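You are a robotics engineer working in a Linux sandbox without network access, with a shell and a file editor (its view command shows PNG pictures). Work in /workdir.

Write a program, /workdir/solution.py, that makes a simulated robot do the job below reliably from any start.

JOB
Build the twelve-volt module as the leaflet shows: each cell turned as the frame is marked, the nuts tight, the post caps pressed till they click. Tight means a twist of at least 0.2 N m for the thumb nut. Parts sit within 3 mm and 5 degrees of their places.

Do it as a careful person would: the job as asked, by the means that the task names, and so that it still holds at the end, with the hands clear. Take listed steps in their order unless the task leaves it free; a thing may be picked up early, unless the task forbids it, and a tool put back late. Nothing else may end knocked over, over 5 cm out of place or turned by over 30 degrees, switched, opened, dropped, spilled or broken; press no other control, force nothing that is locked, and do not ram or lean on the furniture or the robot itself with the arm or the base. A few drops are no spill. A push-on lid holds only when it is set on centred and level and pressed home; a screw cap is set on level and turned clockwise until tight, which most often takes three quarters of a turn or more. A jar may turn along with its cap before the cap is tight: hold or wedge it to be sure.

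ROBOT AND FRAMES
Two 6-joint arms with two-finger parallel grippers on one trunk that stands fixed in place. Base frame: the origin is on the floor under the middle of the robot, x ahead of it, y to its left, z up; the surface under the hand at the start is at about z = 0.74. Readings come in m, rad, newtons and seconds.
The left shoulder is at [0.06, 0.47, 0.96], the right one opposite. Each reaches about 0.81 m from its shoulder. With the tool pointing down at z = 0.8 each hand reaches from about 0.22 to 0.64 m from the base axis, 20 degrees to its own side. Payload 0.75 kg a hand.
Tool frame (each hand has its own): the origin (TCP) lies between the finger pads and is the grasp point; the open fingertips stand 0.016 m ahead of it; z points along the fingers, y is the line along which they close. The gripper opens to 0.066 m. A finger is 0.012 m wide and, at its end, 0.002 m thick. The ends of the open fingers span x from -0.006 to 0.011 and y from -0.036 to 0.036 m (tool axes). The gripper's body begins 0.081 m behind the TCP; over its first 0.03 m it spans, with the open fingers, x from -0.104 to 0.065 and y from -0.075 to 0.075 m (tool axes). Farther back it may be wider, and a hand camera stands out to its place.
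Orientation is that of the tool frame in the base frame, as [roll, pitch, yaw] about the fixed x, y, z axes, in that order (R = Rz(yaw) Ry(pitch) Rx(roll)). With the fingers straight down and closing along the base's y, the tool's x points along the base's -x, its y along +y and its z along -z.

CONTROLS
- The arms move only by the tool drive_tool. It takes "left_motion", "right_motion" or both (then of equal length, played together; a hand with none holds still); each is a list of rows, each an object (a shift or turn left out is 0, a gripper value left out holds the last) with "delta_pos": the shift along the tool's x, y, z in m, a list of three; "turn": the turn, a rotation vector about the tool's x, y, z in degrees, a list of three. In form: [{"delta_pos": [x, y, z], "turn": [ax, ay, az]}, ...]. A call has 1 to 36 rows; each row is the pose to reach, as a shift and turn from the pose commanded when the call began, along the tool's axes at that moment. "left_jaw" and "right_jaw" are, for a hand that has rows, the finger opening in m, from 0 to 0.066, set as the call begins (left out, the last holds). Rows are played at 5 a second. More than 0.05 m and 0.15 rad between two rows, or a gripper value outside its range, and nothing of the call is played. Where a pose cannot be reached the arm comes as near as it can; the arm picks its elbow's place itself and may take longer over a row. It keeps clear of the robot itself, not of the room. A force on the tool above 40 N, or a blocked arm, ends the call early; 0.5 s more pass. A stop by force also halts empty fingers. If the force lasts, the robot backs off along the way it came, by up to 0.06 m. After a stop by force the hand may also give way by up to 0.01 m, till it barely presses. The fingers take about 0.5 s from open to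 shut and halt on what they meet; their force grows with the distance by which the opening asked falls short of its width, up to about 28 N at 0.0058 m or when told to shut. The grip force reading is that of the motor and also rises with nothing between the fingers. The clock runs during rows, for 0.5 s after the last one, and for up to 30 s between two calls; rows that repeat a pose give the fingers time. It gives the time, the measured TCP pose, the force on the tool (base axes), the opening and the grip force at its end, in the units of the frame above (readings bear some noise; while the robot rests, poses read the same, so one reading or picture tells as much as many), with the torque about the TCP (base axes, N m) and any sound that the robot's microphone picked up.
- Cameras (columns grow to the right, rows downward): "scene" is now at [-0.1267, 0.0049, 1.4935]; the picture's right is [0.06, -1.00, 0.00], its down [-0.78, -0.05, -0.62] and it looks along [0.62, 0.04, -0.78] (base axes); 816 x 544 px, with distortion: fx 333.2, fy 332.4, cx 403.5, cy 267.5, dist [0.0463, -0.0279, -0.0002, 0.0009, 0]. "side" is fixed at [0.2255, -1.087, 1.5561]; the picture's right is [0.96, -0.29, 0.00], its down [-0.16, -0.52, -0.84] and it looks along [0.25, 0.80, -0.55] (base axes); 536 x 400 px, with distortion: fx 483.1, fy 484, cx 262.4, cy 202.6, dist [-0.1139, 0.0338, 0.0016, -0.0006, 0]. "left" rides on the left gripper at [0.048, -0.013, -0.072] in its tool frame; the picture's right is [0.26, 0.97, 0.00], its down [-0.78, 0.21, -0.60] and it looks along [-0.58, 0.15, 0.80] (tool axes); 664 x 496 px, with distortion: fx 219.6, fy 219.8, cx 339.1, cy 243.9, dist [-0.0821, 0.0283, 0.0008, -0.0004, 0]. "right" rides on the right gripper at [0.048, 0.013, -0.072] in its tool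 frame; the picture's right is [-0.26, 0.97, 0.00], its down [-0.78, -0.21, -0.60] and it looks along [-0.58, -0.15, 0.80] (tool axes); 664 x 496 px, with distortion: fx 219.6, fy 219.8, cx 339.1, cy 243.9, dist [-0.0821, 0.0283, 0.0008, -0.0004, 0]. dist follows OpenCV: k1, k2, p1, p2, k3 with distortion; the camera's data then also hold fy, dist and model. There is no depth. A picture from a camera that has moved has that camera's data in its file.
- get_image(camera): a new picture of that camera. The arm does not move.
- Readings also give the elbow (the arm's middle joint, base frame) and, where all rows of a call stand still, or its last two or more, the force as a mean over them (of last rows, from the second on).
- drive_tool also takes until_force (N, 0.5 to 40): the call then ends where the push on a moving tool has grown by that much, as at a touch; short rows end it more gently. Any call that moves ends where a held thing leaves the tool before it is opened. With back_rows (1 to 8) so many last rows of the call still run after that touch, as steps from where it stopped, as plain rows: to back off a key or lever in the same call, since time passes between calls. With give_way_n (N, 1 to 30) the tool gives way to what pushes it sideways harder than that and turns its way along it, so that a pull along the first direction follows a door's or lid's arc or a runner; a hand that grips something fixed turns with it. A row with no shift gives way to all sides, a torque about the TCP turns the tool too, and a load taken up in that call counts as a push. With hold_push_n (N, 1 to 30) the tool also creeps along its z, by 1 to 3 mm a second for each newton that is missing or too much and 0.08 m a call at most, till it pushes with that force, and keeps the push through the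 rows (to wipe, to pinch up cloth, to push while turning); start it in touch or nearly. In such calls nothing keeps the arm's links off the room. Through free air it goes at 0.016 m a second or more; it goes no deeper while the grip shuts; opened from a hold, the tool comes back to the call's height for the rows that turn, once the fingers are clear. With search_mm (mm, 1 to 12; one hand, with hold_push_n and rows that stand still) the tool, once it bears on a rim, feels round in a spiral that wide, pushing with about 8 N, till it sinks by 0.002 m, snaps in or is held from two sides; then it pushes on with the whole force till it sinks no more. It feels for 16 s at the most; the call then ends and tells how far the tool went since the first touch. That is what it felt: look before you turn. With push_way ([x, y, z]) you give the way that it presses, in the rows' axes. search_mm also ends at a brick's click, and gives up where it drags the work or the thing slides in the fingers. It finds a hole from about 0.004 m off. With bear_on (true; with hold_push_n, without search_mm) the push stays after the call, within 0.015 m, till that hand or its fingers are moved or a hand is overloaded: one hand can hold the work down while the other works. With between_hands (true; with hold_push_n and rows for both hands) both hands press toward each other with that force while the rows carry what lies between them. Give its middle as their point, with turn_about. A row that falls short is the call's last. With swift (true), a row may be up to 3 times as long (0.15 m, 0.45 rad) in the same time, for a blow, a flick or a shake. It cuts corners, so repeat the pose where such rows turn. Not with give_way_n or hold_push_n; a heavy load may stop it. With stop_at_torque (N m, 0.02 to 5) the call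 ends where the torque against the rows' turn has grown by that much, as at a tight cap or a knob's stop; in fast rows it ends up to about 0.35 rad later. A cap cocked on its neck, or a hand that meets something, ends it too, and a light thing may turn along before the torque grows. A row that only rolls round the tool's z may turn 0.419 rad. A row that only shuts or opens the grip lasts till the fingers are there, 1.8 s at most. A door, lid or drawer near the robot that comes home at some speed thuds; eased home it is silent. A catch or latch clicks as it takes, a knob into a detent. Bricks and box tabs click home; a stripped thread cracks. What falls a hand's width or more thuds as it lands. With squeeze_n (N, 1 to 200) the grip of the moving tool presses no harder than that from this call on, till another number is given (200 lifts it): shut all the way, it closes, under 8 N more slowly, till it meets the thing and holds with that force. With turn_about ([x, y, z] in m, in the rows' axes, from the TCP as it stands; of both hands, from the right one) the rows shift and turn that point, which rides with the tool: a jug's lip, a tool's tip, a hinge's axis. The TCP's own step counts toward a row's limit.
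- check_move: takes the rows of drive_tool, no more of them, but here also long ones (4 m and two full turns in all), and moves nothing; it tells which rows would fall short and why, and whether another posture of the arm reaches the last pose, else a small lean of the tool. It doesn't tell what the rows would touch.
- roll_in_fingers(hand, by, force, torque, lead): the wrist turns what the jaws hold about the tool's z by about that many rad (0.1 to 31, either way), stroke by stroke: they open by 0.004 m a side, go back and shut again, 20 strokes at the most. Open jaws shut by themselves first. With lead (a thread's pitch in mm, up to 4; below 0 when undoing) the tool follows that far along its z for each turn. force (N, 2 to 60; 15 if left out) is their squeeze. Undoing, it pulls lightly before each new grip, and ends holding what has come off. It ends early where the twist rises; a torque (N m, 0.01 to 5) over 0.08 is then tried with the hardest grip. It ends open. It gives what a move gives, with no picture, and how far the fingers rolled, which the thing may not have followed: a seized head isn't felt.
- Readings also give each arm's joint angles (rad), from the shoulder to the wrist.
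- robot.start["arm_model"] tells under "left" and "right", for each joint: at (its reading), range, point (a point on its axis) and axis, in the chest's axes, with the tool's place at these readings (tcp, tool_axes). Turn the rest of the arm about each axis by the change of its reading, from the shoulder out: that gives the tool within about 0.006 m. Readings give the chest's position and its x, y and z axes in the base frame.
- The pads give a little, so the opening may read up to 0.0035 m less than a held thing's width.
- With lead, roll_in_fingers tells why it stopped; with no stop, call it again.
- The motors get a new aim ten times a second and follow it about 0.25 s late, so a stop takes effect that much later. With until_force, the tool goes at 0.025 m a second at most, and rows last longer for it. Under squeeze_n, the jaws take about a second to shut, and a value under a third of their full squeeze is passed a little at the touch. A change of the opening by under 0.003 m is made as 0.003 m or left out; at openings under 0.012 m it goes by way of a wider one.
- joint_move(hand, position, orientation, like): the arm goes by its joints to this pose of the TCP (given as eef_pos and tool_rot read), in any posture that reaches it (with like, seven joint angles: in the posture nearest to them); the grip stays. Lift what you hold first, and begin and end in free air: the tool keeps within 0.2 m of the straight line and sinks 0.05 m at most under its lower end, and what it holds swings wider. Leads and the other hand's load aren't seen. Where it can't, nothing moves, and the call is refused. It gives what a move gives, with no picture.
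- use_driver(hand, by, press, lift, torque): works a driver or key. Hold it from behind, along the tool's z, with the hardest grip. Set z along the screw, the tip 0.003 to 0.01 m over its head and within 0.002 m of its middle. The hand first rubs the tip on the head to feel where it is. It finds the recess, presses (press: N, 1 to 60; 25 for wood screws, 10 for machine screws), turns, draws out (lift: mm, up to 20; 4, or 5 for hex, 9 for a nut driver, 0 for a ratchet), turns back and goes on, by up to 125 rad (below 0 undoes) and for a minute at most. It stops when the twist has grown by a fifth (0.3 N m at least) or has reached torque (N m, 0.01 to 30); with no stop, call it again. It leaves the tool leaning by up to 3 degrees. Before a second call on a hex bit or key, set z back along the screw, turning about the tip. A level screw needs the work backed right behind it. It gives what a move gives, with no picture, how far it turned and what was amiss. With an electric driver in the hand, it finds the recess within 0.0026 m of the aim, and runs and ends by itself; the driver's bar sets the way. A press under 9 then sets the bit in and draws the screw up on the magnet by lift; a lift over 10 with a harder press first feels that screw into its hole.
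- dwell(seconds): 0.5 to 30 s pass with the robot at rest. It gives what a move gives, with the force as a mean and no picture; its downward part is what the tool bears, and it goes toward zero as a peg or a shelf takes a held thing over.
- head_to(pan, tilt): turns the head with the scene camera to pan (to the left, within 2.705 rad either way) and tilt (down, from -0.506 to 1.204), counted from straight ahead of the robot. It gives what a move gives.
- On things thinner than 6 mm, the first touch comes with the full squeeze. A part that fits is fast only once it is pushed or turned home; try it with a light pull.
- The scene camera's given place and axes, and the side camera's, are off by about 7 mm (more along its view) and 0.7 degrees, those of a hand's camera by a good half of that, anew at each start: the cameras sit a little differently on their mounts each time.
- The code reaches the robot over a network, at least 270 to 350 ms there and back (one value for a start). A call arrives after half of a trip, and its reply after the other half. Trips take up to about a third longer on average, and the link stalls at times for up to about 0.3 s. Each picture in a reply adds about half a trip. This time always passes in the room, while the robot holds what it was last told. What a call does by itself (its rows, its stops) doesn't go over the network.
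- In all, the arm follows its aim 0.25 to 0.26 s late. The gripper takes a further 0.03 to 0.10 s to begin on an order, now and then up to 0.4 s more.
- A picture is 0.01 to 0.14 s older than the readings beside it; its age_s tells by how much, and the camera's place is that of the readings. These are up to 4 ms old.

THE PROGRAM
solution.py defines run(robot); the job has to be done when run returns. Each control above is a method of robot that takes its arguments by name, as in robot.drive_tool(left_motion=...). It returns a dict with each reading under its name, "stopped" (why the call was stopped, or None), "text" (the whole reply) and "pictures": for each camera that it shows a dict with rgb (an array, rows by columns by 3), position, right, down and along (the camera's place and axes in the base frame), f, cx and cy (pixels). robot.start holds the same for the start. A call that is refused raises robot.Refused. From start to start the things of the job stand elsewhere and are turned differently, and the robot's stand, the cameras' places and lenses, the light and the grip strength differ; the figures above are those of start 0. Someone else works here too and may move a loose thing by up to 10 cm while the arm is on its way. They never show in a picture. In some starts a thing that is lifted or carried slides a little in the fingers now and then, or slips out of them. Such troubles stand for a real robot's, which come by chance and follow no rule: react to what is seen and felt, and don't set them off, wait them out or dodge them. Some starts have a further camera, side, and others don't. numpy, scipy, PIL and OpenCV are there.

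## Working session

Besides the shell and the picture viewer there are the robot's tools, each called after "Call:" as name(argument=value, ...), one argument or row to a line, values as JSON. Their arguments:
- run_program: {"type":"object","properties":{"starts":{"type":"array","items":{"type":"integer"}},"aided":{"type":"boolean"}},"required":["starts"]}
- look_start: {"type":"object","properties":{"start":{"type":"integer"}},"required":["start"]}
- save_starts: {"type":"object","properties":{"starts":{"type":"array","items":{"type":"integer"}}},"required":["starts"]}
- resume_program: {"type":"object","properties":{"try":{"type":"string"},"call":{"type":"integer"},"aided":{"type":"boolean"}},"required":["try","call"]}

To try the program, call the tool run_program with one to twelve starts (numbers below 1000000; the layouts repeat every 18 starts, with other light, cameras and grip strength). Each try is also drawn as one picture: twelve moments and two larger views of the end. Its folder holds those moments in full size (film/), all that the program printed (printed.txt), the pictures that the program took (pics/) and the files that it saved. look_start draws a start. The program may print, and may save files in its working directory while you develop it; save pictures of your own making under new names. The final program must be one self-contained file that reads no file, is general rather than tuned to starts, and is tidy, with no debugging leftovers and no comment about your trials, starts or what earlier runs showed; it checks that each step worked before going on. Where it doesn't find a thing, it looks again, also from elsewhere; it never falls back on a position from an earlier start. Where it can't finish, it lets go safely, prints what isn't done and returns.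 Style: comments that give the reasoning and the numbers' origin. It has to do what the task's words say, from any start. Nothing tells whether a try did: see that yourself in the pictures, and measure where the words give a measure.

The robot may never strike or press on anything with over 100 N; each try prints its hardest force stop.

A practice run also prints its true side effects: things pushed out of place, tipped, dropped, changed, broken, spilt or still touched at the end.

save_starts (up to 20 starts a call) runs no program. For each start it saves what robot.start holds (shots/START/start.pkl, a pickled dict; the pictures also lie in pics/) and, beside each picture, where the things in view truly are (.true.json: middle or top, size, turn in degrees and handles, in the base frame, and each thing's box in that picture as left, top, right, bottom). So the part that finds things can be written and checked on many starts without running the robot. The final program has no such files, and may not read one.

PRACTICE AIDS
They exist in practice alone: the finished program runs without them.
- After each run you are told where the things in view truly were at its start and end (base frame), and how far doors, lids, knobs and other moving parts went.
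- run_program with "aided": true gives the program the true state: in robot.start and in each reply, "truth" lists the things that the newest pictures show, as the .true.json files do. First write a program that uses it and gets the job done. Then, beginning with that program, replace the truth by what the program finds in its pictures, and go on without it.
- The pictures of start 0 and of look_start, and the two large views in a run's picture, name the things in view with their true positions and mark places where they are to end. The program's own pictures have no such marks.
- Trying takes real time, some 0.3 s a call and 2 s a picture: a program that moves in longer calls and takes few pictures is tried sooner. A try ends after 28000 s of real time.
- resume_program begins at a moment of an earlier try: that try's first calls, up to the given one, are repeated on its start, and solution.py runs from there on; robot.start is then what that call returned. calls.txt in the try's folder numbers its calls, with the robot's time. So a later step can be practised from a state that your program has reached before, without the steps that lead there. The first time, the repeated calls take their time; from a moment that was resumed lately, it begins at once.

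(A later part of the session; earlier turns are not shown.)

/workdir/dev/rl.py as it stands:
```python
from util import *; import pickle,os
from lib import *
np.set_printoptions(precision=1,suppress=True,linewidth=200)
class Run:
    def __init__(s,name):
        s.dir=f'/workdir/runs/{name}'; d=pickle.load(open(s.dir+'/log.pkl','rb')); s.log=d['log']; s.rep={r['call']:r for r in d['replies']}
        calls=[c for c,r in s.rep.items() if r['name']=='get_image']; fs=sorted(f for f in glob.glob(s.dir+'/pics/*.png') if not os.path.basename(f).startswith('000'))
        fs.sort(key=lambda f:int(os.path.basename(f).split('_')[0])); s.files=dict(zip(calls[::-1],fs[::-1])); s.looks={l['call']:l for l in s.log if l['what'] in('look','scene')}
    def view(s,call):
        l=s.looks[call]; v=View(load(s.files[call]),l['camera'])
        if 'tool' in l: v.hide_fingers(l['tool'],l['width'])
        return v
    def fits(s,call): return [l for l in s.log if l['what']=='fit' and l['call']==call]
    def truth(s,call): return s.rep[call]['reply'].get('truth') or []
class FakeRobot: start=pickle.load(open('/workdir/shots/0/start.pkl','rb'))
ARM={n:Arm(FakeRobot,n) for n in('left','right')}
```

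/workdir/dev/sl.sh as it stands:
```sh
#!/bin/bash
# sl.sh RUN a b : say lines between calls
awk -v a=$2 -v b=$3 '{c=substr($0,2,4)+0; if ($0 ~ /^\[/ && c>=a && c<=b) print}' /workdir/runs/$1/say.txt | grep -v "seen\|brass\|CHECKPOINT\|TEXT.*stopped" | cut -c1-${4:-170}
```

```bash
cd /workdir/dev; ./sl.sh 024_start10 320 400 170 | grep -v "learn\|TEXT.*held thing\|focus"; python3 - <<'E'
from rl import *
r=Run('024_start10'); last=None
for c in sorted(r.looks):
    if c>290:
        L=[(np.round(np.array(t['centre'])*1e3).astype(int).tolist(),int(t['yaw']),int(t['tilt'])) for t in r.truth(c) if 'link' in t['name'] and not (t['centre'][2]>.84 and t['centre'][2]<.843)]
        if L!=last: print(c,L)
        last=L
E
```

```text
[321  665.2]    direct link 0.914 105 [ 0.18 -1.11  0.43  0.08 -0.09  0.06]
[323  667.5]    direct link 0.933 105 [ 0.    0.41 -0.66 -0.08  0.   -0.03]
[325  671.1]    at grasp link [-0.17 -0.31  0.24 -0.17 -0.01 -0.03]
[326  672.6]    shut 0.018 32.900
[327  675.2] STOPPED drive_tool stopped in row 8 (left hand): the held thing left the tool; the commanded pose is now the measured one
[327  675.2] SETBACK Setback('the left arm stopped: stopped in row 8 (left hand): the held thing left the tool; the commanded pose is now the measured one')
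[336  691.6] carry link left 20 [515.61 232.94 740.  ] -> [320. 400. 740.]
[338  698.9]    direct link 0.000 103 [-0.58  1.74 -0.1   0.    0.   -0.05]
[344  708.2] take link [313.32  12.26 740.  ]
[346  717.6]    direct link 0.410 105 [-1.77 -0.5   4.91 -0.61 -0.2  -0.11]
[346  717.6]    spot 0.030 0.592 0.724 105 [-11.11  -6.49   8.25  -0.53   0.14  -0.46]
[346  717.6]    spot 0.030 0.326 0.419 105 [-1.72 -0.46  5.03 -0.6  -0.21 -0.12]
[346  717.6]    spot 0.030 0.194 0.336 107 [ 9.91  7.34 -0.38 -0.43  0.58 -0.46]
[346  717.6]    spot 0.030 0.368 0.505 103 [-16.78 -10.69  -0.6   -0.04  -0.77   0.11]
[348  720.0]    direct link 0.714 105 [-0.01  0.71  1.18  0.22 -0.17  0.06]
[349  722.1]    at grasp link [ 0.29  0.1   0.21  0.09 -0.12  0.2 ]
[350  723.6]    shut 0.018 33.400
[352  727.3]    direct frame 0.697 485 [ 0.42 -1.63 -0.56 -0.03 -0.    0.37]
[352  727.3]    held link 0.725 80 [ 1.25  0.09 -1.44 -0.05 -0.08 -0.04]
[352  727.3]    line up [-0.97 -0.91 25.31  0.04  0.03 -0.94]
[354  729.7]    direct frame 0.688 401 [ 0.47  0.12 -0.53  0.45 -0.06 -0.31]
[354  729.7]    held link 0.671 79 [ 0.67 -0.41 -1.7   0.22  1.61 -0.37]
[354  729.7]    line up [0.36 0.28 0.4  1.28 0.16 0.4 ]
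[356  732.2]    direct frame 0.693 381 [ 0.18 -0.46 -0.27  0.26 -0.09 -0.33]
[356  732.2]    held link 0.696 79 [-0.38  0.22  1.2  -0.36 -1.32  0.13]
[356  732.2]    line up [-0.35 -2.45 -2.51 -1.21  0.03 -0.28]
[358  734.8]    direct frame 0.707 417 [ 0.25  0.15 -0.17  0.35  0.08 -0.36]
[358  734.8]    held link 0.692 78 [ 0.29 -0.17 -0.88  0.2   1.11 -0.11]
[358  734.8]    line up [ 0.02 -0.07  1.35  1.17 -0.07 -0.09]
[359  737.7]    in 9.292 [2.7, -1.9, 11.0] 0.018
[360  739.3]    down 6.613 [-2.1, 2.9, 20.7] 0.018
[361  739.3]    held link 0.726 73 [ 0.47 -0.09 -3.41 -0.21 -7.04 -0.24]
[361  739.3]    seated link [1.23 0.99 9.88] 7.060
[361  739.3] SETBACK Moved('the link does not go down on its seat')
[363  742.0]    direct frame 0.690 471 [ 0.5  -0.05 -0.55  0.01  0.37 -0.33]
[363  742.0]    held link 0.765 81 [-0.56  0.39  2.37 -0.22 -3.21  0.68]
[363  742.0]    line up [ 0.4  -0.17 20.84 -3.17  0.2  -0.35]
[365  744.2]    direct frame 0.624 425 [ 0.19  0.12 -0.94  0.42 -0.03 -0.01]
[365  744.2]    held link 0.625 80 [ 0.13 -0.13 -0.43  0.04  0.36  0.09]
[365  744.2]    line up [ 1.58 -0.8   0.51  0.16  0.35 -0.13]
[367  746.8]    direct frame 0.588 410 [-0.46 -0.89 -0.99 -0.07  0.23 -0.2 ]
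[367  746.8]    held link 0.650 80 [-0.1   0.1   0.17  0.11 -0.27 -0.02]
[367  746.8]    line up [ 0.78 -0.24 -2.08  0.22 -0.08  0.05]
[368  749.6]    in 7.855 [3.0, -3.5, 9.1] 0.018
[369  751.0]    down 7.073 [2.5, -3.7, 19.4] 0.018
[370  751.0]    held link 0.667 75 [ 0.23  0.04 -0.48 -0.31  0.13 -0.03]
[370  751.0]    seated link [ 0.94 -0.84  7.31] 0.752
[370  751.0] SETBACK Moved('the link does not go down on its seat')
[372  753.7]    direct frame 0.723 484 [ 0.59 -0.64 -0.31  0.16  0.18 -0.26]
[372  753.7]    held link 0.688 80 [-0.02 -0.01  0.24  0.13  0.2   0.14]
[372  753.7]    line up [-0.9   0.71 22.67  0.04  0.16 -0.27]
[374  756.4]    direct frame 0.615 418 [-0.2   0.16 -0.91  0.16  0.02 -0.19]
[374  756.4]    held link 0.592 76 [ 0.24 -0.3  -1.34  0.27  1.74 -0.19]
[374  756.4]    line up [ 0.34  0.54 -1.84  2.04  0.14  0.34]
[376  758.9]    direct frame 0.607 394 [-0.04 -0.34 -0.91  0.36  0.05 -0.31]
[376  758.9]    held link 0.646 79 [-0.15  0.18  0.6   0.   -0.59 -0.13]
[376  758.9]    line up [ 0.96  0.36 -2.05 -0.65  0.22  0.18]
[377  761.7]    in 8.547 [2.8, -2.2, 11.7] 0.018
[378  763.1]    down 7.059 [2.2, -2.2, 21.1] 0.018
[379  763.1]    held link 0.635 74 [ 1.98 -0.7  -6.37  0.36  7.47 -0.11]
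[379  763.1]    seated link [ 0.21 -0.1  13.67] 7.400
[379  763.1] SETBACK Moved('the link does not go down on its seat')
[381  770.6]    held link 0.734 79 [-1.71  0.87  5.68 -0.44 -7.15  0.37]
[382  772.9]    set down link [ 4.51 -0.55  8.16 -0.22 -1.27 -0.5 ]
[383  774.0] STOPPED drive_tool stopped in row 1 (left hand): the force on the tool passed its limit at 52 N (the readings are from after the stop); the commanded pose is
[391  784.8] take link [354.64 419.84 740.  ]
[393  790.5]    direct link 0.514 105 [ 0.84 -0.67  3.1   0.07 -0.1  13.14]
[393  790.5]    spot 0.030 0.650 0.733 105 [-10.57  -0.63  11.43  -0.35  -0.48  13.38]
[393  790.5]    spot 0.030 0.418 0.524 105 [ 0.9  -0.67  2.84  0.06 -0.09 13.58]
[393  790.5]    spot 0.030 0.293 0.393 107 [-23.49  -0.71   3.09  -0.03  -0.06  13.37]
[393  790.5]    spot 0.030 0.235 0.314 105 [14.39 -0.88  1.2  -0.06  0.13 13.53]
[395  792.9]    direct link 0.695 105 [-0.09  0.44  0.65  0.7   0.01  0.03]
[395  792.9]    spot 0.030 0.603 0.695 105 [-0.09  0.44  0.65  0.71  0.02  0.02]
[395  792.9]    spot 0.030 0.260 0.343 105 [-11.9    0.63 -11.76   0.51   0.51  -0.44]
[395  792.9]    spot 0.030 0.285 0.359 103 [ 13.87   1.09 -15.78   0.3    1.45   0.41]
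[395  792.9]    spot 0.030 0.075 0.159 107 [-25.55 -11.5  -11.98   0.26   0.59  -3.36]
[395  792.9]    spot 0.140 0.603 0.695 105 [-0.09  0.44  0.65  0.71  0.02  0.02]
[395  792.9]    spot 0.140 0.260 0.343 105 [-11.9    0.63 -11.76   0.51   0.51  -0.44]
[395  792.9]    spot 0.140 0.285 0.359 103 [ 13.87   1.09 -15.78   0.3    1.45   0.41]
[395  792.9]    spot 0.140 0.110 0.180 61 [ 28.41 -12.74 -12.57   0.52   0.33 -57.52]
[396  795.5]    at grasp link [ 0.66 -0.75  0.08 -0.1  -0.01  0.01]
[397  796.9]    shut 0.000 24.300
[399  800.4] SETBACK Setback('the jaws missed the link')
293 [([719, -481, 747], -104, 0)]
307 [([671, -405, 747], -103, 0)]
315 [([317, -18, 766], -90, 1)]
321 [([318, -17, 747], -90, 0)]
336 [([299, 10, 747], 33, 180)]
352 [([414, 116, 875], 79, 180)]
354 [([415, 117, 848], 80, 179)]
356 [([414, 114, 847], 80, 179)]
358 [([415, 117, 850], 80, 180)]
361 [([415, 116, 837], 80, 170)]
363 [([415, 117, 871], 80, 176)]
365 [([416, 116, 850], 80, 179)]
367 [([415, 117, 847], 81, 179)]
370 [([415, 116, 836], 81, 180)]
372 [([414, 118, 873], 80, 179)]
374 [([415, 118, 846], 81, 179)]
376 [([415, 117, 846], 80, 178)]
379 [([415, 116, 836], 80, 180)]
381 [([339, 423, 752], 179, 173)]
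391 []
435 [([339, 375, 747], -178, 180)]
```

```bash
cd /workdir; ls; wc -l src/*; cat build.py
```

```text
build.py
dev
pics
runs
shots
solution.py
src
start0
summ.py
    98 src/a_geometry.py
   337 src/b_shapes.py
   208 src/c_view.py
   110 src/d_search.py
   268 src/e_arm.py
   286 src/f_bench.py
   352 src/g_handling.py
   392 src/h_job.py
  2051 total
"""build.py -> dev/lib.py ; build.py dev extra.py... -> dev solution ; build.py final -> final solution"""
import glob,sys,re
src=''.join(open(f).read() for f in sorted(glob.glob('/workdir/src/*.py')))
dev=open('/workdir/dev/devtools.py').read()
open('/workdir/dev/lib.py','w').write(dev+src)
if len(sys.argv)>1:
    if sys.argv[1]=='final':
        out=''.join(l.replace('# FINAL ','') for l in src.splitlines(True) if '.debug' not in l and '# DEV' not in l)
    else:
        out=dev+src+''.join(open(f).read() for f in sys.argv[2:])
    open('/workdir/solution.py','w').write(out.rstrip()+'\n')
```

```bash
cd /workdir; cat src/a_geometry.py src/b_shapes.py src/c_view.py
```

```text
import copy
import functools
import itertools

import cv2
import numpy as np
from scipy import ndimage
from scipy.spatial import ConvexHull
from scipy.spatial.transform import Rotation

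MM = 1e-3
DEG = np.pi / 180
TABLE = 0.74                # height of the bench, as the task gives it


class Setback(Exception):
    """A step did not go as it should; the caller may look again and retry."""


class Moved(Setback):
    """A thing was seen, but not where the plan had it."""


# ------------------------------------------------------------------ poses (4 x 4 matrices)

def pose(R=np.eye(3), p=(0, 0, 0)):
    T = np.eye(4)
    T[:3, :3], T[:3, 3] = R, p
    return T


def inv(T):
    return pose(T[:3, :3].T, -T[:3, :3].T @ T[:3, 3])


def apply(T, points):
    return np.asarray(points, float) @ T[:3, :3].T + T[:3, 3]


def rot(vector):
    return Rotation.from_rotvec(vector).as_matrix()


def rotvec(R):
    return Rotation.from_matrix(R).as_rotvec()


def rot_y(a):
    c, s = np.cos(a), np.sin(a)
    return np.array([[c, 0, s], [0, 1, 0], [-s, 0, c]])


def rot_z(a):
    c, s = np.cos(a), np.sin(a)
    return np.array([[c, -s, 0], [s, c, 0], [0, 0, 1]])


def upright(x, y, z, yaw=0.0):
    return pose(rot_z(yaw), (x, y, z))


def shifted(T, d):
    return pose(T[:3, :3], T[:3, 3] + d)


def yaw_of(T):
    return np.arctan2(T[1, 0] - T[0, 1], T[0, 0] + T[1, 1])


def tilt_of(T):
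    return np.arccos(np.clip(T[2, 2], -1, 1))


def wrap(a, period=2 * np.pi):
    return (a + period / 2) % period - period / 2


def nudged(T, d):
    """T shifted by d[:3] and turned by d[3:] about its own origin, both along the outer axes."""
    return pose(rot(d[3:]) @ T[:3, :3], T[:3, 3] + d[:3])


def difference(A, B):
    """The six numbers d for which nudged(B, d) is A."""
    return np.r_[A[:3, 3] - B[:3, 3], rotvec(A[:3, :3] @ B[:3, :3].T)]


def norm(v):
    return np.sqrt(np.square(v).sum(-1))


def polyline(stops, step):
    """Points at most step apart on the straight legs from stop to stop."""
    stops = np.array(stops)
    legs = [np.linspace(a, b, int(norm(b - a) / step) + 2)[1:] for a, b in zip(stops, stops[1:])]
    return np.concatenate([stops[:1]] + legs)


# ------------------------------------------------------------------ the parts' shapes and colours

# RGB of a level face and of an upright face under the bench's light. The fits use only the
# direction of the step between two of them, so brightness and colour cast may differ.
COLOURS = {
    'mat': ((92, 158, 126), (70, 124, 98)),
    'blue': ((60, 125, 200), (36, 80, 135)),
    'lid': ((178, 177, 177), (130, 130, 132)),
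    'red': ((205, 72, 60), (100, 38, 36)),
    'black': ((66, 66, 68), (32, 34, 35)),
    'pad': ((180, 178, 178), (100, 96, 96)),
    'steel': ((135, 137, 138), (110, 112, 116)),
    'brass': ((135, 110, 55), (100, 68, 30)),
    'plate': ((154, 154, 157), (56, 62, 62)),
    'cream': ((232, 230, 226), (134, 132, 117)),
    'yellow': ((216, 188, 80), (180, 156, 66)),
    'label': ((205, 208, 212), (160, 166, 178)),
    'copper': ((175, 112, 70), (100, 68, 36)),
    'sleeve': ((236, 152, 86), (125, 66, 28)),
    'knob': ((120, 121, 126), (68, 68, 70)),
    'bore': ((22, 22, 22), (22, 22, 22)),
    'tray': ((232, 230, 228), (180, 178, 176)),
    'finger': ((42, 44, 44), (42, 44, 44)),
}
MATERIAL = {name: k for k, name in enumerate(COLOURS)}


def opponent(rgb):
    """Brightness, red - green and blue - yellow."""
    mix = np.float32([[1 / 3, .8, -.4], [1 / 3, -.8, -.4], [1 / 3, 0, .8]])
    return np.asarray(rgb, np.float32) @ mix


PALETTE = opponent(list(COLOURS.values()))


def edge_points(corners, spacing):
    """Points along the edges and the faces' diagonals of the convex body with these corners."""
    pairs = {pair for face in ConvexHull(corners).simplices for pair in itertools.combinations(sorted(face), 2)}
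    return np.concatenate([np.linspace(corners[a], corners[b], int(norm(corners[a] - corners[b]) / spacing) + 2)
                           for a, b in sorted(pairs)])


class Shape:
    """A part as tapered boxes and cones along its own z, with points on its visible edges.

    Sizes are given in mm. The origin is the middle of the face that the part stands on.
    """

    def __init__(self, spacing, key=None, period=2 * np.pi):
        """key: a material and a point of it by which the part is spotted; period: of its yaw."""
        self.spacing, self.key, self.period = spacing * MM, key, period
        self.boxes, self.cones, self.flanks = [], [], []
        self.points, self.tangents = np.zeros((0, 3)), np.zeros((0, 3))
        self.low, self.high = np.full(3, np.inf), np.full(3, -np.inf)
        self.blocks = np.zeros((0, 2, 3))

    def line(self, a, b):
        n = int(max(1, round(norm(b - a) / self.spacing)))
        self.points = np.r_[self.points, a + np.outer((np.arange(n) + .5) / n, b - a)]
        self.tangents = np.r_[self.tangents, np.tile((b - a) / norm(b - a), (n, 1))]

    def circle(self, centre, r):
        n = int(max(10, 2 * np.pi * r / self.spacing))
        a = np.arange(n) * 2 * np.pi / n
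        self.points = np.r_[self.points, centre + r * np.c_[np.cos(a), np.sin(a), 0 * a]]
        self.tangents = np.r_[self.tangents, np.c_[-np.sin(a), np.cos(a), 0 * a]]

    def grow(self, low, high):
        self.blocks = np.r_[self.blocks, [[low, high]]]
        self.low, self.high = np.minimum(self.low, low), np.maximum(self.high, high)

    def box(self, material, centre, half, z, taper=0.0, edges='t', holes=()):
        """taper: how much the half sizes shrink to the top; edges: top, bottom, upright."""
        c, h, z, taper = (np.array(v, float) * MM for v in (centre, half, z, taper))
        slope = taper / (z[1] - z[0])
        normals = np.array([[1, 0, slope], [-1, 0, slope], [0, 1, slope], [0, -1, slope],
                            [0, 0, 1], [0, 0, -1]], float)
        offsets = np.r_[np.array([c[0], -c[0], c[1], -c[1]]) + np.repeat(h, 2) + slope * z[0],
                        z[1], -z[0]]
        holes = np.reshape(holes, (-1, 3)) * MM
        self.boxes.append((normals, offsets, MATERIAL[material], holes))
        signs = np.array([[1, 1], [-1, 1], [-1, -1], [1, -1]])
        foot = np.c_[c + signs * h, np.full(4, z[0])]
        top = np.c_[c + signs * (h - taper), np.full(4, z[1])]
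        for k in range(4):
            for kind, a, b in (('t', top[k - 1], top[k]), ('b', foot[k - 1], foot[k]),
                               ('u', foot[k], top[k])):
                if kind in edges:
                    self.line(a, b)
        for x, y, r in holes:
            self.circle(np.array([x, y, z[1]]), r)
        self.grow(np.r_[c - h, z[0]], np.r_[c + h, z[1]])

    def hull(self, material, corners):
        faces = ConvexHull(corners).equations
        self.boxes.append((faces[:, :3], -faces[:, 3], MATERIAL[material], ()))
        self.grow(corners.min(0), corners.max(0))

    def cone(self, material, centre, radii, z, edges='tu'):
        """edges: top, bottom, upright flanks, and the far half of the top alone."""
        c, r, z = (np.array(v, float) * MM for v in (centre, np.resize(radii, 2), z))
        self.cones.append((c, r, z, MATERIAL[material]))
        for kind, k in (('b', 0), ('t', 1)):
            if kind in edges:
                self.circle(np.r_[c, z[k]], r[k])
        if 'u' in edges:
            self.flanks.append((c, r[0], z, 'f' in edges))
        self.grow(np.r_[c - r.max(), z[0]], np.r_[c + r.max(), z[1]])

    def gap(self, points, enough):
        """The least distance from these points to the part (below 0 inside), up to enough."""
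        points = points[((points > self.low - enough) & (points < self.high + enough)).all(1)]
        out = np.maximum(self.blocks[:, 0] - points[:, None], points[:, None] - self.blocks[:, 1])
        return (norm(np.maximum(out, 0)) + np.minimum(out.max(2), 0)).min(initial=enough)

    def outline(self, eye):
        """Edge points and their directions, with the cylinders' flanks as seen from eye."""
        points, tangents = [self.points], [self.tangents]
        for c, r, z, far_rim in self.flanks:
            away = eye[:2] - c
            if far_rim:
                a = np.arctan2(away[1], away[0]) + np.linspace(90, 270, int(np.pi * r / self.spacing)) * DEG
                points.append(np.c_[c + r * np.c_[np.cos(a), np.sin(a)], np.full(len(a), z[1])])
                tangents.append(np.c_[-np.sin(a), np.cos(a), 0 * a])
            if norm(away) > 1.2 * r:
                n = int(max(2, (z[1] - z[0]) / self.spacing))
                heights = z[0] + (np.arange(n) + .5) / n * (z[1] - z[0])
                for side in (-1, 1):
                    a = np.arctan2(away[1], away[0]) + side * np.arccos(r / norm(away))
                    xy = c + r * np.array([np.cos(a), np.sin(a)])
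                    points.append(np.c_[np.tile(xy, (n, 1)), heights])
                    tangents.append(np.tile([0., 0., 1.], (n, 1)))
        return np.concatenate(points), np.concatenate(tangents)

    def cast(self, eye, rays):
        """For each unit ray from eye: distance to the part, material, and z of the normal."""
        reach = np.full(len(rays), np.inf)
        material, level = np.zeros(len(rays), int), np.ones(len(rays))
        middle = (self.low + self.high) / 2 - eye
        along = rays @ middle
        near = np.flatnonzero(middle @ middle - along * np.abs(along)
                              < norm(self.high - self.low) ** 2 / 4)
        d = rays[near].T + 1e-12

        def enter(t, hit, what, normal_z):
            hit = hit & (t > 0) & (t < reach[near])
            k = near[hit]
            reach[k], material[k], level[k] = t[hit], what, normal_z[hit]

        for normals, offsets, what, holes in self.boxes:
            rate = normals @ d
            t = (offsets - normals @ eye)[:, None] / rate
            t_in = np.where(rate < 0, t, -np.inf)
            face, first = t_in.argmax(0), t_in.max(0)
            hit = first < np.where(rate > 0, t, np.inf).min(0)
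            for x, y, r in holes:
                hit &= np.hypot(eye[0] + first * d[0] - x, eye[1] + first * d[1] - y) > r
            enter(first, hit, what, (normals[:, 2] / norm(normals))[face])
        for c, r, z, what in self.cones:
            o, slope = eye[:2] - c, (r[1] - r[0]) / (z[1] - z[0])
            r_eye = r[0] + slope * (eye[2] - z[0])
            a = d[0] ** 2 + d[1] ** 2 - (slope * d[2]) ** 2
            b = o @ d[:2] - r_eye * slope * d[2]
            disc = b * b - a * (o @ o - r_eye ** 2)
            t = (-b - np.sqrt(np.maximum(disc, 0))) / a
            height = eye[2] + t * d[2]
            enter(t, (disc > 0) & (height > z[0]) & (height < z[1]), what,
                  np.full(len(t), -slope / np.hypot(1, slope)))
            for k in (0, 1):
                t = (z[k] - eye[2]) / d[2]
                enter(t, np.hypot(o[0] + t * d[0], o[1] + t * d[1]) < r[k], what,
                      np.full(len(t), 2. * k - 1))
        return reach, material, level

    def crown(self):
        """The part with its upper edges alone. From the hand, a held cell's sides are seen so
        nearly edge on that their lower edges would be matched with whatever lies beyond."""
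        crown, upper = copy.copy(self), self.points[:, 2] > min(70 * MM, self.high[2] - 30 * MM)
        crown.points, crown.tangents = self.points[upper], self.tangents[upper]
        return crown

    def radius(self):
        return norm(self.cage).max()

    def cage(self):
        """Points 8 mm apart on the edges of the box round the part."""
        return edge_points(np.array(list(itertools.product(*zip(self.low, self.high)))), 8 * MM)

    @functools.lru_cache(maxsize=None)
    def patches(self, azimuth, elevation):
        """(points, weight, material) well inside each colour seen from there; None: round it."""
        axes = rot_z(azimuth * DEG) @ rot_y((90 - elevation) * DEG)
        middle, half = (self.low + self.high) / 2, norm(self.high - self.low) / 2 + 8 * MM
        ticks = np.arange(-half, half, self.spacing / 2)
        grid = middle + ticks[:, None, None] * axes[:, 0] + ticks[:, None] * axes[:, 1]
        eye = middle + 2 * axes[:, 2]
        rays = ((grid - eye) / norm(grid - eye)[..., None]).reshape(-1, 3)
        reach, material, _ = self.cast(eye, rays)
        labels = np.where(np.isfinite(reach), material, -1).reshape(grid.shape[:2])
        gap, nearest = ndimage.distance_transform_edt(labels < 0, return_indices=True)
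        points = eye + rays * reach.reshape(labels.shape)[tuple(nearest)].reshape(-1, 1)
        regions = {what: ndimage.binary_erosion(labels == what) for what in set(material)}
        regions[None] = np.abs(gap * self.spacing / 2 - 5 * MM) <= self.spacing / 3
        groups = []
        for what, region in regions.items():
            k = np.flatnonzero(region)
            if len(k) >= 6:
                some = k[np.random.default_rng(0).permutation(len(k))[:int(8 + len(k) ** .5)]]
                groups.append((points[some], len(k) ** 0.3, what))
        return groups


# The sizes below are the parts' own, in mm, by triangulation from close views.
PITCH = 46 * MM             # from slot to slot, and between a link's holes
SLOT_X = 7.45 * MM          # the slots' middle lies this far behind the plate's
FLOOR = 8 * MM              # the plate's thickness
WALL_TOP = 45 * MM
STUD_X = 32 * MM            # from a cell's middle to either terminal
LID_TOP, PAD_TOP, STUD_TOP, POST_TOP = 80.6 * MM, 85.8 * MM, 99.5 * MM, 107 * MM


def frame_shape():
    """x runs along the slots, away from the marked strip; y to the left, towards slot 1."""
    s = Shape(spacing=6, key=('yellow', (-61.6, 0, 8)))
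    s.box('plate', (0, 0), (72.5, 114.5), (0, 8))
    s.box('yellow', (-61.3, 0), (9.45, 90), (8, 8.1))
    for k, y in enumerate((69, 23, -23, -69)):
        s.box('black' if k % 2 else 'red', (-61.05, y), (1.85, 7.5), (8.1, 8.2))
        if k % 2 == 0:
            s.box('red', (-61.05, y), (7.5, 1.85), (8.1, 8.2))
        s.box('plate', (7.45, y), (50.6, 17.3), (8, 8.1))
    for side in (-1, 1):
        s.box('cream', (7.45 + 52.1 * side, 0), (1.5, 89.5), (8, 41), edges='')
        s.box('cream', (7.45 + 53.75 * side, 0), (1.8, 91.9), (41, 43.45))
        s.box('cream', (7.45, 87.8 * side), (50.6, 1.5), (8, 41), edges='')
        s.box('cream', (7.45, 89.6 * side), (51.9, 2.3), (41, 43.45))
    for y in (-46, 0, 46):
        s.box('cream', (7.45, y), (50.6, 5.7), (8, 41), edges='')
        s.box('cream', (7.45, y), (50.6, 4.45), (41, 43.55))
    return s


def cell_shape(post=None):
    """x runs from the black terminal to the red one; post names the end that has a post."""
    s = Shape(spacing=4, key=('red', (20, 0, 81.8)))
    # A block of 100 x 34 x 80.5 with all edges chamfered.
    ring = np.array([(50, 14.4), (47.3, 17.1), (-47.3, 17.1), (-50, 14.4)])
    ring = np.r_[ring, -ring]
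    s.hull('blue', MM * np.array([(*p, z) for p in ring for z in (2.7, 77.8)]
                                 + list(itertools.product((-47.3, 47.3), (-14.4, 14.4), (0, 80.5)))))
    for p, q in zip(ring, np.roll(ring, 1, 0)):
        s.line(MM * np.r_[p, 2.7], MM * np.r_[p, 77.8])
        for z in (2.7, 77.8):
            s.line(MM * np.r_[p, z], MM * np.r_[q, z])
    s.box('label', (0, 0), (38, 17.15), (28, 62), edges='')
    s.box('lid', (0, 0), (48, 15), (80.5, 80.7), edges='')
    for colour, x in (('red', 32), ('black', -32)):
        s.box(colour, (x, 0), (15.5, 14.6), (80.7, 82))
        s.box('pad', (x, 0), (9, 9), (82, 85.8))
        if colour == post:
            s.cone('brass', (x, 0), 7, (85.8, 105), edges='u')
            s.cone('brass', (x, 0), (7, 5), (105, 106.9), edges='')
            s.cone(colour, (x, 0), 5, (106.9, 107), edges='t')
        else:
            s.cone('steel', (x, 0), 2.75, (85.8, 99.2), edges='uf')
    return s


def link_shape():
    """y runs from hole to hole."""
    s = Shape(spacing=2.5, key=('sleeve', (0, 0, 14)), period=np.pi)
    for side in (-1, 1):
        s.box('copper', (0, 20.5 * side), (9, 12.5), (0, 1.5), holes=[(0, 23 * side, 3.75)])
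        s.box('sleeve', (0, 6.3 * side), (9.6, 1.7), (0, 11), edges='')
    s.box('sleeve', (0, 0), (9.6, 8), (11, 13.2))
    return s


def nut_shape():
    s = Shape(spacing=2, key=('knob', (-7, 0, 18)), period=0)
    s.cone('brass', (0, 0), 7, (0, 6.8), edges='')
    # The shading on its rounded rim changes with the light; only the outline is to be trusted.
    s.cone('knob', (0, 0), 12.15, (6.8, 17.2), edges='buf')
    s.cone('knob', (0, 0), (11, 9.5), (17.2, 18), edges='')
    s.cone('bore', (0, 0), 3.05, (18, 18.05), edges='t')
    return s


def tray_shape():
    s = Shape(spacing=8, key=('tray', (0, 0, 4)), period=np.pi)
    s.box('tray', (0, 0), (63.5, 85.5), (0, 4), edges='')
    for side in (-1, 1):
        s.box('tray', (62 * side, 0), (1.5, 85.5), (4, 10))
        s.box('tray', (0, 84 * side), (63.5, 1.5), (4, 10))
    return s


def cap_shape(colour):
    s = Shape(spacing=2, key=(colour, (0, 0, 26)), period=0)
    s.cone(colour, (0, 0), 11, (0, 22.8), edges='bu')
    s.cone(colour, (0, 0), (11, 9.2), (22.8, 26), edges='tb')
    return s


# The finger on the tool's +y side with the jaws shut, as three convex pieces: the wedge, the
# round lobe under the camera and the root. Fitted to its outline in the hand cameras' pictures.
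FINGER = [MM * np.array(corners, float) for corners in (
    [(8.35, 0, 16), (-1.45, 0, 16.8), (8.35, 2.1, 16), (-1.45, 2.1, 16.8), (21.35, 6.8, -50),
     (21.35, 31.1, -50), (-26.25, 6.9, -50), (-18.25, 31.1, -50), (-25.15, 7.4, -57.4),
     (-1.15, 7.4, -57.4)],
    [(16.75 + 10.3 * np.cos(a), y, -49 + 10.3 * np.sin(a))
     for a in np.arange(12) * 30 * DEG for y in (7.5, 26.6)],
    list(itertools.product((-19.25, 18.55), (7.8, 27.2), (-57.5, -85))))]


def finger_shape(side):
    s, wedge = Shape(spacing=1.5), FINGER[0] * [1, side, 1]
    s.hull('finger', wedge)
    # Only the front half of the long edges, which the lobe never hides.
    for a, b, share in ((0, 1, 1), (2, 3, 1), (1, 6, .7), (2, 5, .55), (0, 4, .55)):
        s.line(wedge[a], wedge[a] + share * (wedge[b] - wedge[a]))
    return s


SHAPES = {
    'finger -': finger_shape(-1), 'finger +': finger_shape(1),
    'frame': frame_shape(), 'link': link_shape(), 'nut': nut_shape(), 'tray': tray_shape(),
    'cell': cell_shape(), 'red-post cell': cell_shape('red'),
    'black-post cell': cell_shape('black'),
    'red cap': cap_shape('red'), 'black cap': cap_shape('black'),
}


# ------------------------------------------------------------------ pictures

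class View:
    """One picture, with the pose of its camera in whatever frame the caller works in."""

    def __init__(self, picture, camera=None):
        self.rgb = np.asarray(picture['rgb'])
        self.size = np.array(self.rgb.shape[1::-1])
        self.focal = np.array([picture['f'], picture.get('fy', picture['f'])])
        self.centre = np.array([picture['cx'], picture['cy']])
        self.dist = np.array(picture.get('dist', np.zeros(5)), float)
        self.camera = told_pose(picture) if camera is None else camera
        self.colour = cv2.GaussianBlur(opponent(self.rgb), (0, 0), 0.6)
        self.hidden = np.zeros(self.rgb.shape[:2], np.uint8)
        self.codes = None

    @property
    def eye(self):
        return self.camera[:3, 3]

    def distort(self, xy):
        k1, k2, p1, p2, k3 = self.dist
        x, y = xy[..., 0], xy[..., 1]
        r = x * x + y * y
        g = 1 + r * (k1 + r * (k2 + r * k3))
        return np.stack([x * g + 2 * p1 * x * y + p2 * (r + 2 * x * x),
                         y * g + p1 * (r + 2 * y * y) + 2 * p2 * x * y], -1)

    def project(self, points):
        c = apply(inv(self.camera), points)
        xy = c[..., :2] / np.maximum(c[..., 2:], 1e-4)
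        # The lens model holds only within the picture; farther out it goes on straight.
        excess = np.maximum(norm(xy)[..., None] / 2.2, 1)
        return self.distort(xy / excess) * np.minimum(excess, 20) * self.focal + self.centre

    def rays(self, uv):
        want = (np.asarray(uv, float) - self.centre) / self.focal
        xy = want.copy()
        for _ in range(10):
            xy += 0.8 * (want - self.distort(xy))
        d = np.concatenate([xy, np.ones_like(xy[..., :1])], -1) @ self.camera[:3, :3].T
        return d / norm(d)[..., None]

    def on_plane(self, uv, z):
        d = self.rays(uv)
        return self.eye + d * ((z - self.eye[2]) / d[..., 2])[..., None]

    def shows(self, uv):
        """Which of these pixels lie in the picture and beside the fingers."""
        k = np.clip(np.round(uv), 0, self.size - 1).astype(int)
        inside = ((uv > 2) & (uv < self.size - 3)).all(-1)
        return inside & (self.hidden[k[..., 1], k[..., 0]] == 0)

    def hide_fingers(self, tool, width, margin=2):
        """Marks the pixels that the fingers cover, with a margin in pixels."""
        self.hidden[:] = 0
        for side, corners in itertools.product((-1, 1), FINGER):
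            c = apply(inv(self.camera) @ tool, (corners + [0, width / 2, 0]) * [1, side, 1])
            c[:, 2] = np.maximum(c[:, 2], 2 * MM)
            rim = c[ConvexHull(c[:, :2] / c[:, 2:]).vertices]
            rim = np.linspace(rim, np.roll(rim, -1, 0), 12, axis=1).reshape(-1, 3)
            uv = self.project(apply(self.camera, rim))
            cv2.fillPoly(self.hidden, [np.int32(np.round(uv))], 1)
        self.hidden = cv2.dilate(self.hidden, np.ones((2 * margin + 1,) * 2, np.uint8))

    def sample(self, uv):
        uv = np.float32(uv)
        return cv2.remap(self.colour, uv[..., 0], uv[..., 1], cv2.INTER_LINEAR,
                         borderMode=cv2.BORDER_REPLICATE)


def told_pose(picture):
    axes = np.c_[picture['right'], picture['down'], picture['along']]
    return pose(Rotation.from_matrix(axes).as_matrix(), picture['position'])


def cast(bodies, eye, rays, floor='mat'):
    """Nearest hit among (shape, pose) pairs: distance, material, expected colour and index."""
    reach, which = np.full(len(rays), np.inf), np.full(len(rays), -1)
    material, level = np.full(len(rays), MATERIAL[floor]), np.ones(len(rays))
    for k, (shape, T) in enumerate(bodies):
        t, m, z = shape.cast(apply(inv(T), eye), rays @ T[:3, :3])
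        hit = t < reach
        reach[hit], material[hit], level[hit], which[hit] = t[hit], m[hit], z[hit], k
    level = np.where(level > 0.55, level, 0)[:, None]     # a steep face is lit like an upright one
    return reach, material, PALETTE[material, 0] * level + PALETTE[material, 1] * (1 - level), which


class Fit:
    """A fitted pose with its 6 x 6 covariance, and how well the picture bears it out."""

    def __init__(self, T, covariance=np.eye(6), support=0.0, count=0):
        self.T, self.covariance, self.support, self.count = T, covariance, support, count


HALF_PROFILE = 4            # pixels to either side of an edge that are compared


def edge_profiles(view, own, others, floor):
    """The visible edge points of the bodies own, and the colour steps expected across each."""
    points, tangents = [], []
    for shape, T in own:
        p, t = shape.outline(apply(inv(T), view.eye))
        points.append(apply(T, p))
        tangents.append(t @ T[:3, :3].T)
    points, tangents = np.concatenate(points), np.concatenate(tangents)
    uv = view.project(points)
    run = view.project(points + MM * tangents) - uv
    across = run[:, ::-1] * [1, -1] / (norm(run)[:, None] + 1e-9)
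    distance = norm(points - view.eye)
    # An edge that is seen nearly end on keeps fewer of its points.
    share = norm(run) / (MM * view.focal[0] / distance)
    keep = 1.4 * share > np.arange(1, len(uv) + 1) * 0.618 % 1
    keep &= view.shows(uv + 3 * across) & view.shows(uv - 3 * across)
    first = cast(own + others, view.eye, (points - view.eye) / distance[:, None])[0]
    keep &= first > distance - 0.8 * MM
    points, uv, across = points[keep], uv[keep], across[keep]
    steps = np.arange(-HALF_PROFILE, HALF_PROFILE) + .5
    rays = view.rays(uv[:, None] + steps[:, None] * across[:, None]).reshape(-1, 3)
    colour = cast(own + others, view.eye, rays, floor)[2].reshape(len(uv), len(steps), 3)
    keep = norm(colour[:, HALF_PROFILE] - colour[:, HALF_PROFILE - 1]) > 18
    # Shadow and glare change how bright one side is against the other, so three ratios are tried.
    light = np.array([1, 1 / 1.5, 1.5])[:, None, None, None] ** np.sign(steps)[:, None]
    # Spread each step as the lens does, and trust the edge itself more than its neighbours.
    k = np.arange(1 - HALF_PROFILE, HALF_PROFILE)
    spread = np.exp(-.5 * (k[:, None] - k) ** 2) * np.exp(-.5 * (k / 2.5) ** 2)
    slopes = spread @ np.diff(light * colour[keep], axis=2)
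    slopes /= np.sqrt((slopes ** 2).sum((2, 3), keepdims=True))
    return points[keep], uv[keep], across[keep], slopes


def edge_matches(view, uv, across, slopes, span):
    """For each edge point, strength and likeness of the picture's step at shifts up to span."""
    steps = np.arange(-HALF_PROFILE - span, HALF_PROFILE + span) + .5
    seen = np.diff(view.sample(uv[:, None] + steps[:, None] * across[:, None]), axis=1)
    windows = np.lib.stride_tricks.sliding_window_view(seen, slopes.shape[2], axis=1)
    strength = np.einsum('nsck,hnkc,h->hns', windows, slopes, [1, .85, .85]).max(0)
    # The 6 is the level of the cameras' grain: fainter steps count for little.
    likeness = strength / np.sqrt((windows ** 2).sum((2, 3)) + 6 ** 2)
    free = view.shows(uv[:, None] + np.arange(-span, span + 1)[:, None] * across[:, None])
    return strength, np.where(free, likeness, 0)


def jostle(view, T, parts, radius, swing, others=(), floor='mat'):
    """The pose on a grid of shifts and turns round T whose edges the picture shows best."""
    own = [(shape, T @ local) for shape, local in parts]
    points, _, across, slopes = edge_profiles(view, own, list(others), floor)
    if len(points) < 8:
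        return T
    some = slice(0, None, len(points) // 120 + 1)
    arm, across, step = points[some] - T[:3, 3], across[some], slopes[0, some, HALF_PROFILE - 1]
    pixel = norm(points - view.eye).mean() / view.focal[0]
    fine = max(pixel, radius / 7)
    ticks = fine * np.arange(-int(radius / fine), int(radius / fine) + 1)
    shifts = np.array([(x, y, 0) for x in ticks for y in ticks])
    turns = np.linspace(-swing, swing, 2 * int(swing * norm(arm[:, :2]).max() / fine) + 1)
    turns, half = turns - turns.mean(), max(1.2, 0.8 * fine / pixel) * across
    scores = []
    for turn in turns:
        uv = view.project(T[:3, 3] + shifts[:, None] + arm @ rot_z(turn).T)
        seen = view.sample(uv + half) - view.sample(uv - half)
        likeness = (seen * step).sum(2) / norm(step) / np.hypot(norm(seen), 20)
        scores.append((np.clip(likeness, 0, 1) ** 2 * view.shows(uv)).sum(1))
    turn, shift = np.unravel_index(np.argmax(scores), np.shape(scores))
    return nudged(T, np.r_[shifts[shift], 0, 0, turns[turn]])


def refine(view, T, parts, spread, others=(), floor='mat', spans=(6, 3, 2), prior=None):
    """Fits the pose T of parts [(shape, pose on T)] to the edges in the picture.

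    spread holds the standard deviations of the prior pose (T unless given), in the order of
    difference(), or is its covariance. others are bodies that hide them or lie behind them.
    """
    prior = T if prior is None else prior
    spread = np.asarray(spread, float)
    belief = np.linalg.inv(spread) if spread.ndim == 2 else np.diag(spread ** -2)
    fit = Fit(T, np.linalg.inv(belief))
    for span in spans:
        own = [(shape, T @ local) for shape, local in parts]
        points, uv, across, slopes = edge_profiles(view, own, list(others), floor)
        if len(points) < 8:
            return Fit(T, np.linalg.inv(belief))
        strength, likeness = edge_matches(view, uv, across, slopes, span + 1)
        # Every peak along the search line is a candidate for the edge.
        before, here, after = strength[:, :-2], strength[:, 1:-1], strength[:, 2:]
        merit = np.where((here >= before) & (here > after), np.clip(likeness[:, 1:-1], 0, 1) ** 3, 0)
        curve = np.minimum(before - 2 * here + after, -1e-6)
        places = np.arange(-span, span + 1) + np.clip((before - after) / (2 * curve), -.5, .5)
        arm = points - T[:3, 3]
        moves = [np.tile(a, (len(arm), 1)) for a in np.eye(3)] + [np.cross(a, arm) for a in np.eye(3)]
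        J = np.stack([((view.project(points + 1e-5 * m) - uv) * across).sum(1) for m in moves], 1) / 1e-5
        off, step = difference(T, prior), np.zeros(6)
        # Neighbouring points share their errors, so all together count as some 40 of 0.5 px.
        worth = min(1, 40 / len(points)) / 0.5 ** 2
        for width in np.geomspace(max(span / 1.5, 1), max(span / 5, .7), 6):
            share = merit * np.exp(-.5 * ((places - (J @ step)[:, None]) / width) ** 2)
            total = share.sum(1)
            weight = total / (total + 0.08)
            aim = (share * places).sum(1) / (total + 1e-9)
            known = worth * (J.T * weight) @ J + belief
            step = np.linalg.solve(known, worth * (J.T * weight) @ aim - belief @ off)
        T = nudged(T, step)
        close = (merit * (np.abs(places - (J @ step)[:, None]) < 1.3)).max(1) > 0.5 ** 3
        fit = Fit(T, np.linalg.inv(known), close.mean(), len(points))
        fit.debug = (uv + across * (J @ step)[:, None], close, uv + across * aim[:, None], points, across, weight)
    return fit
```

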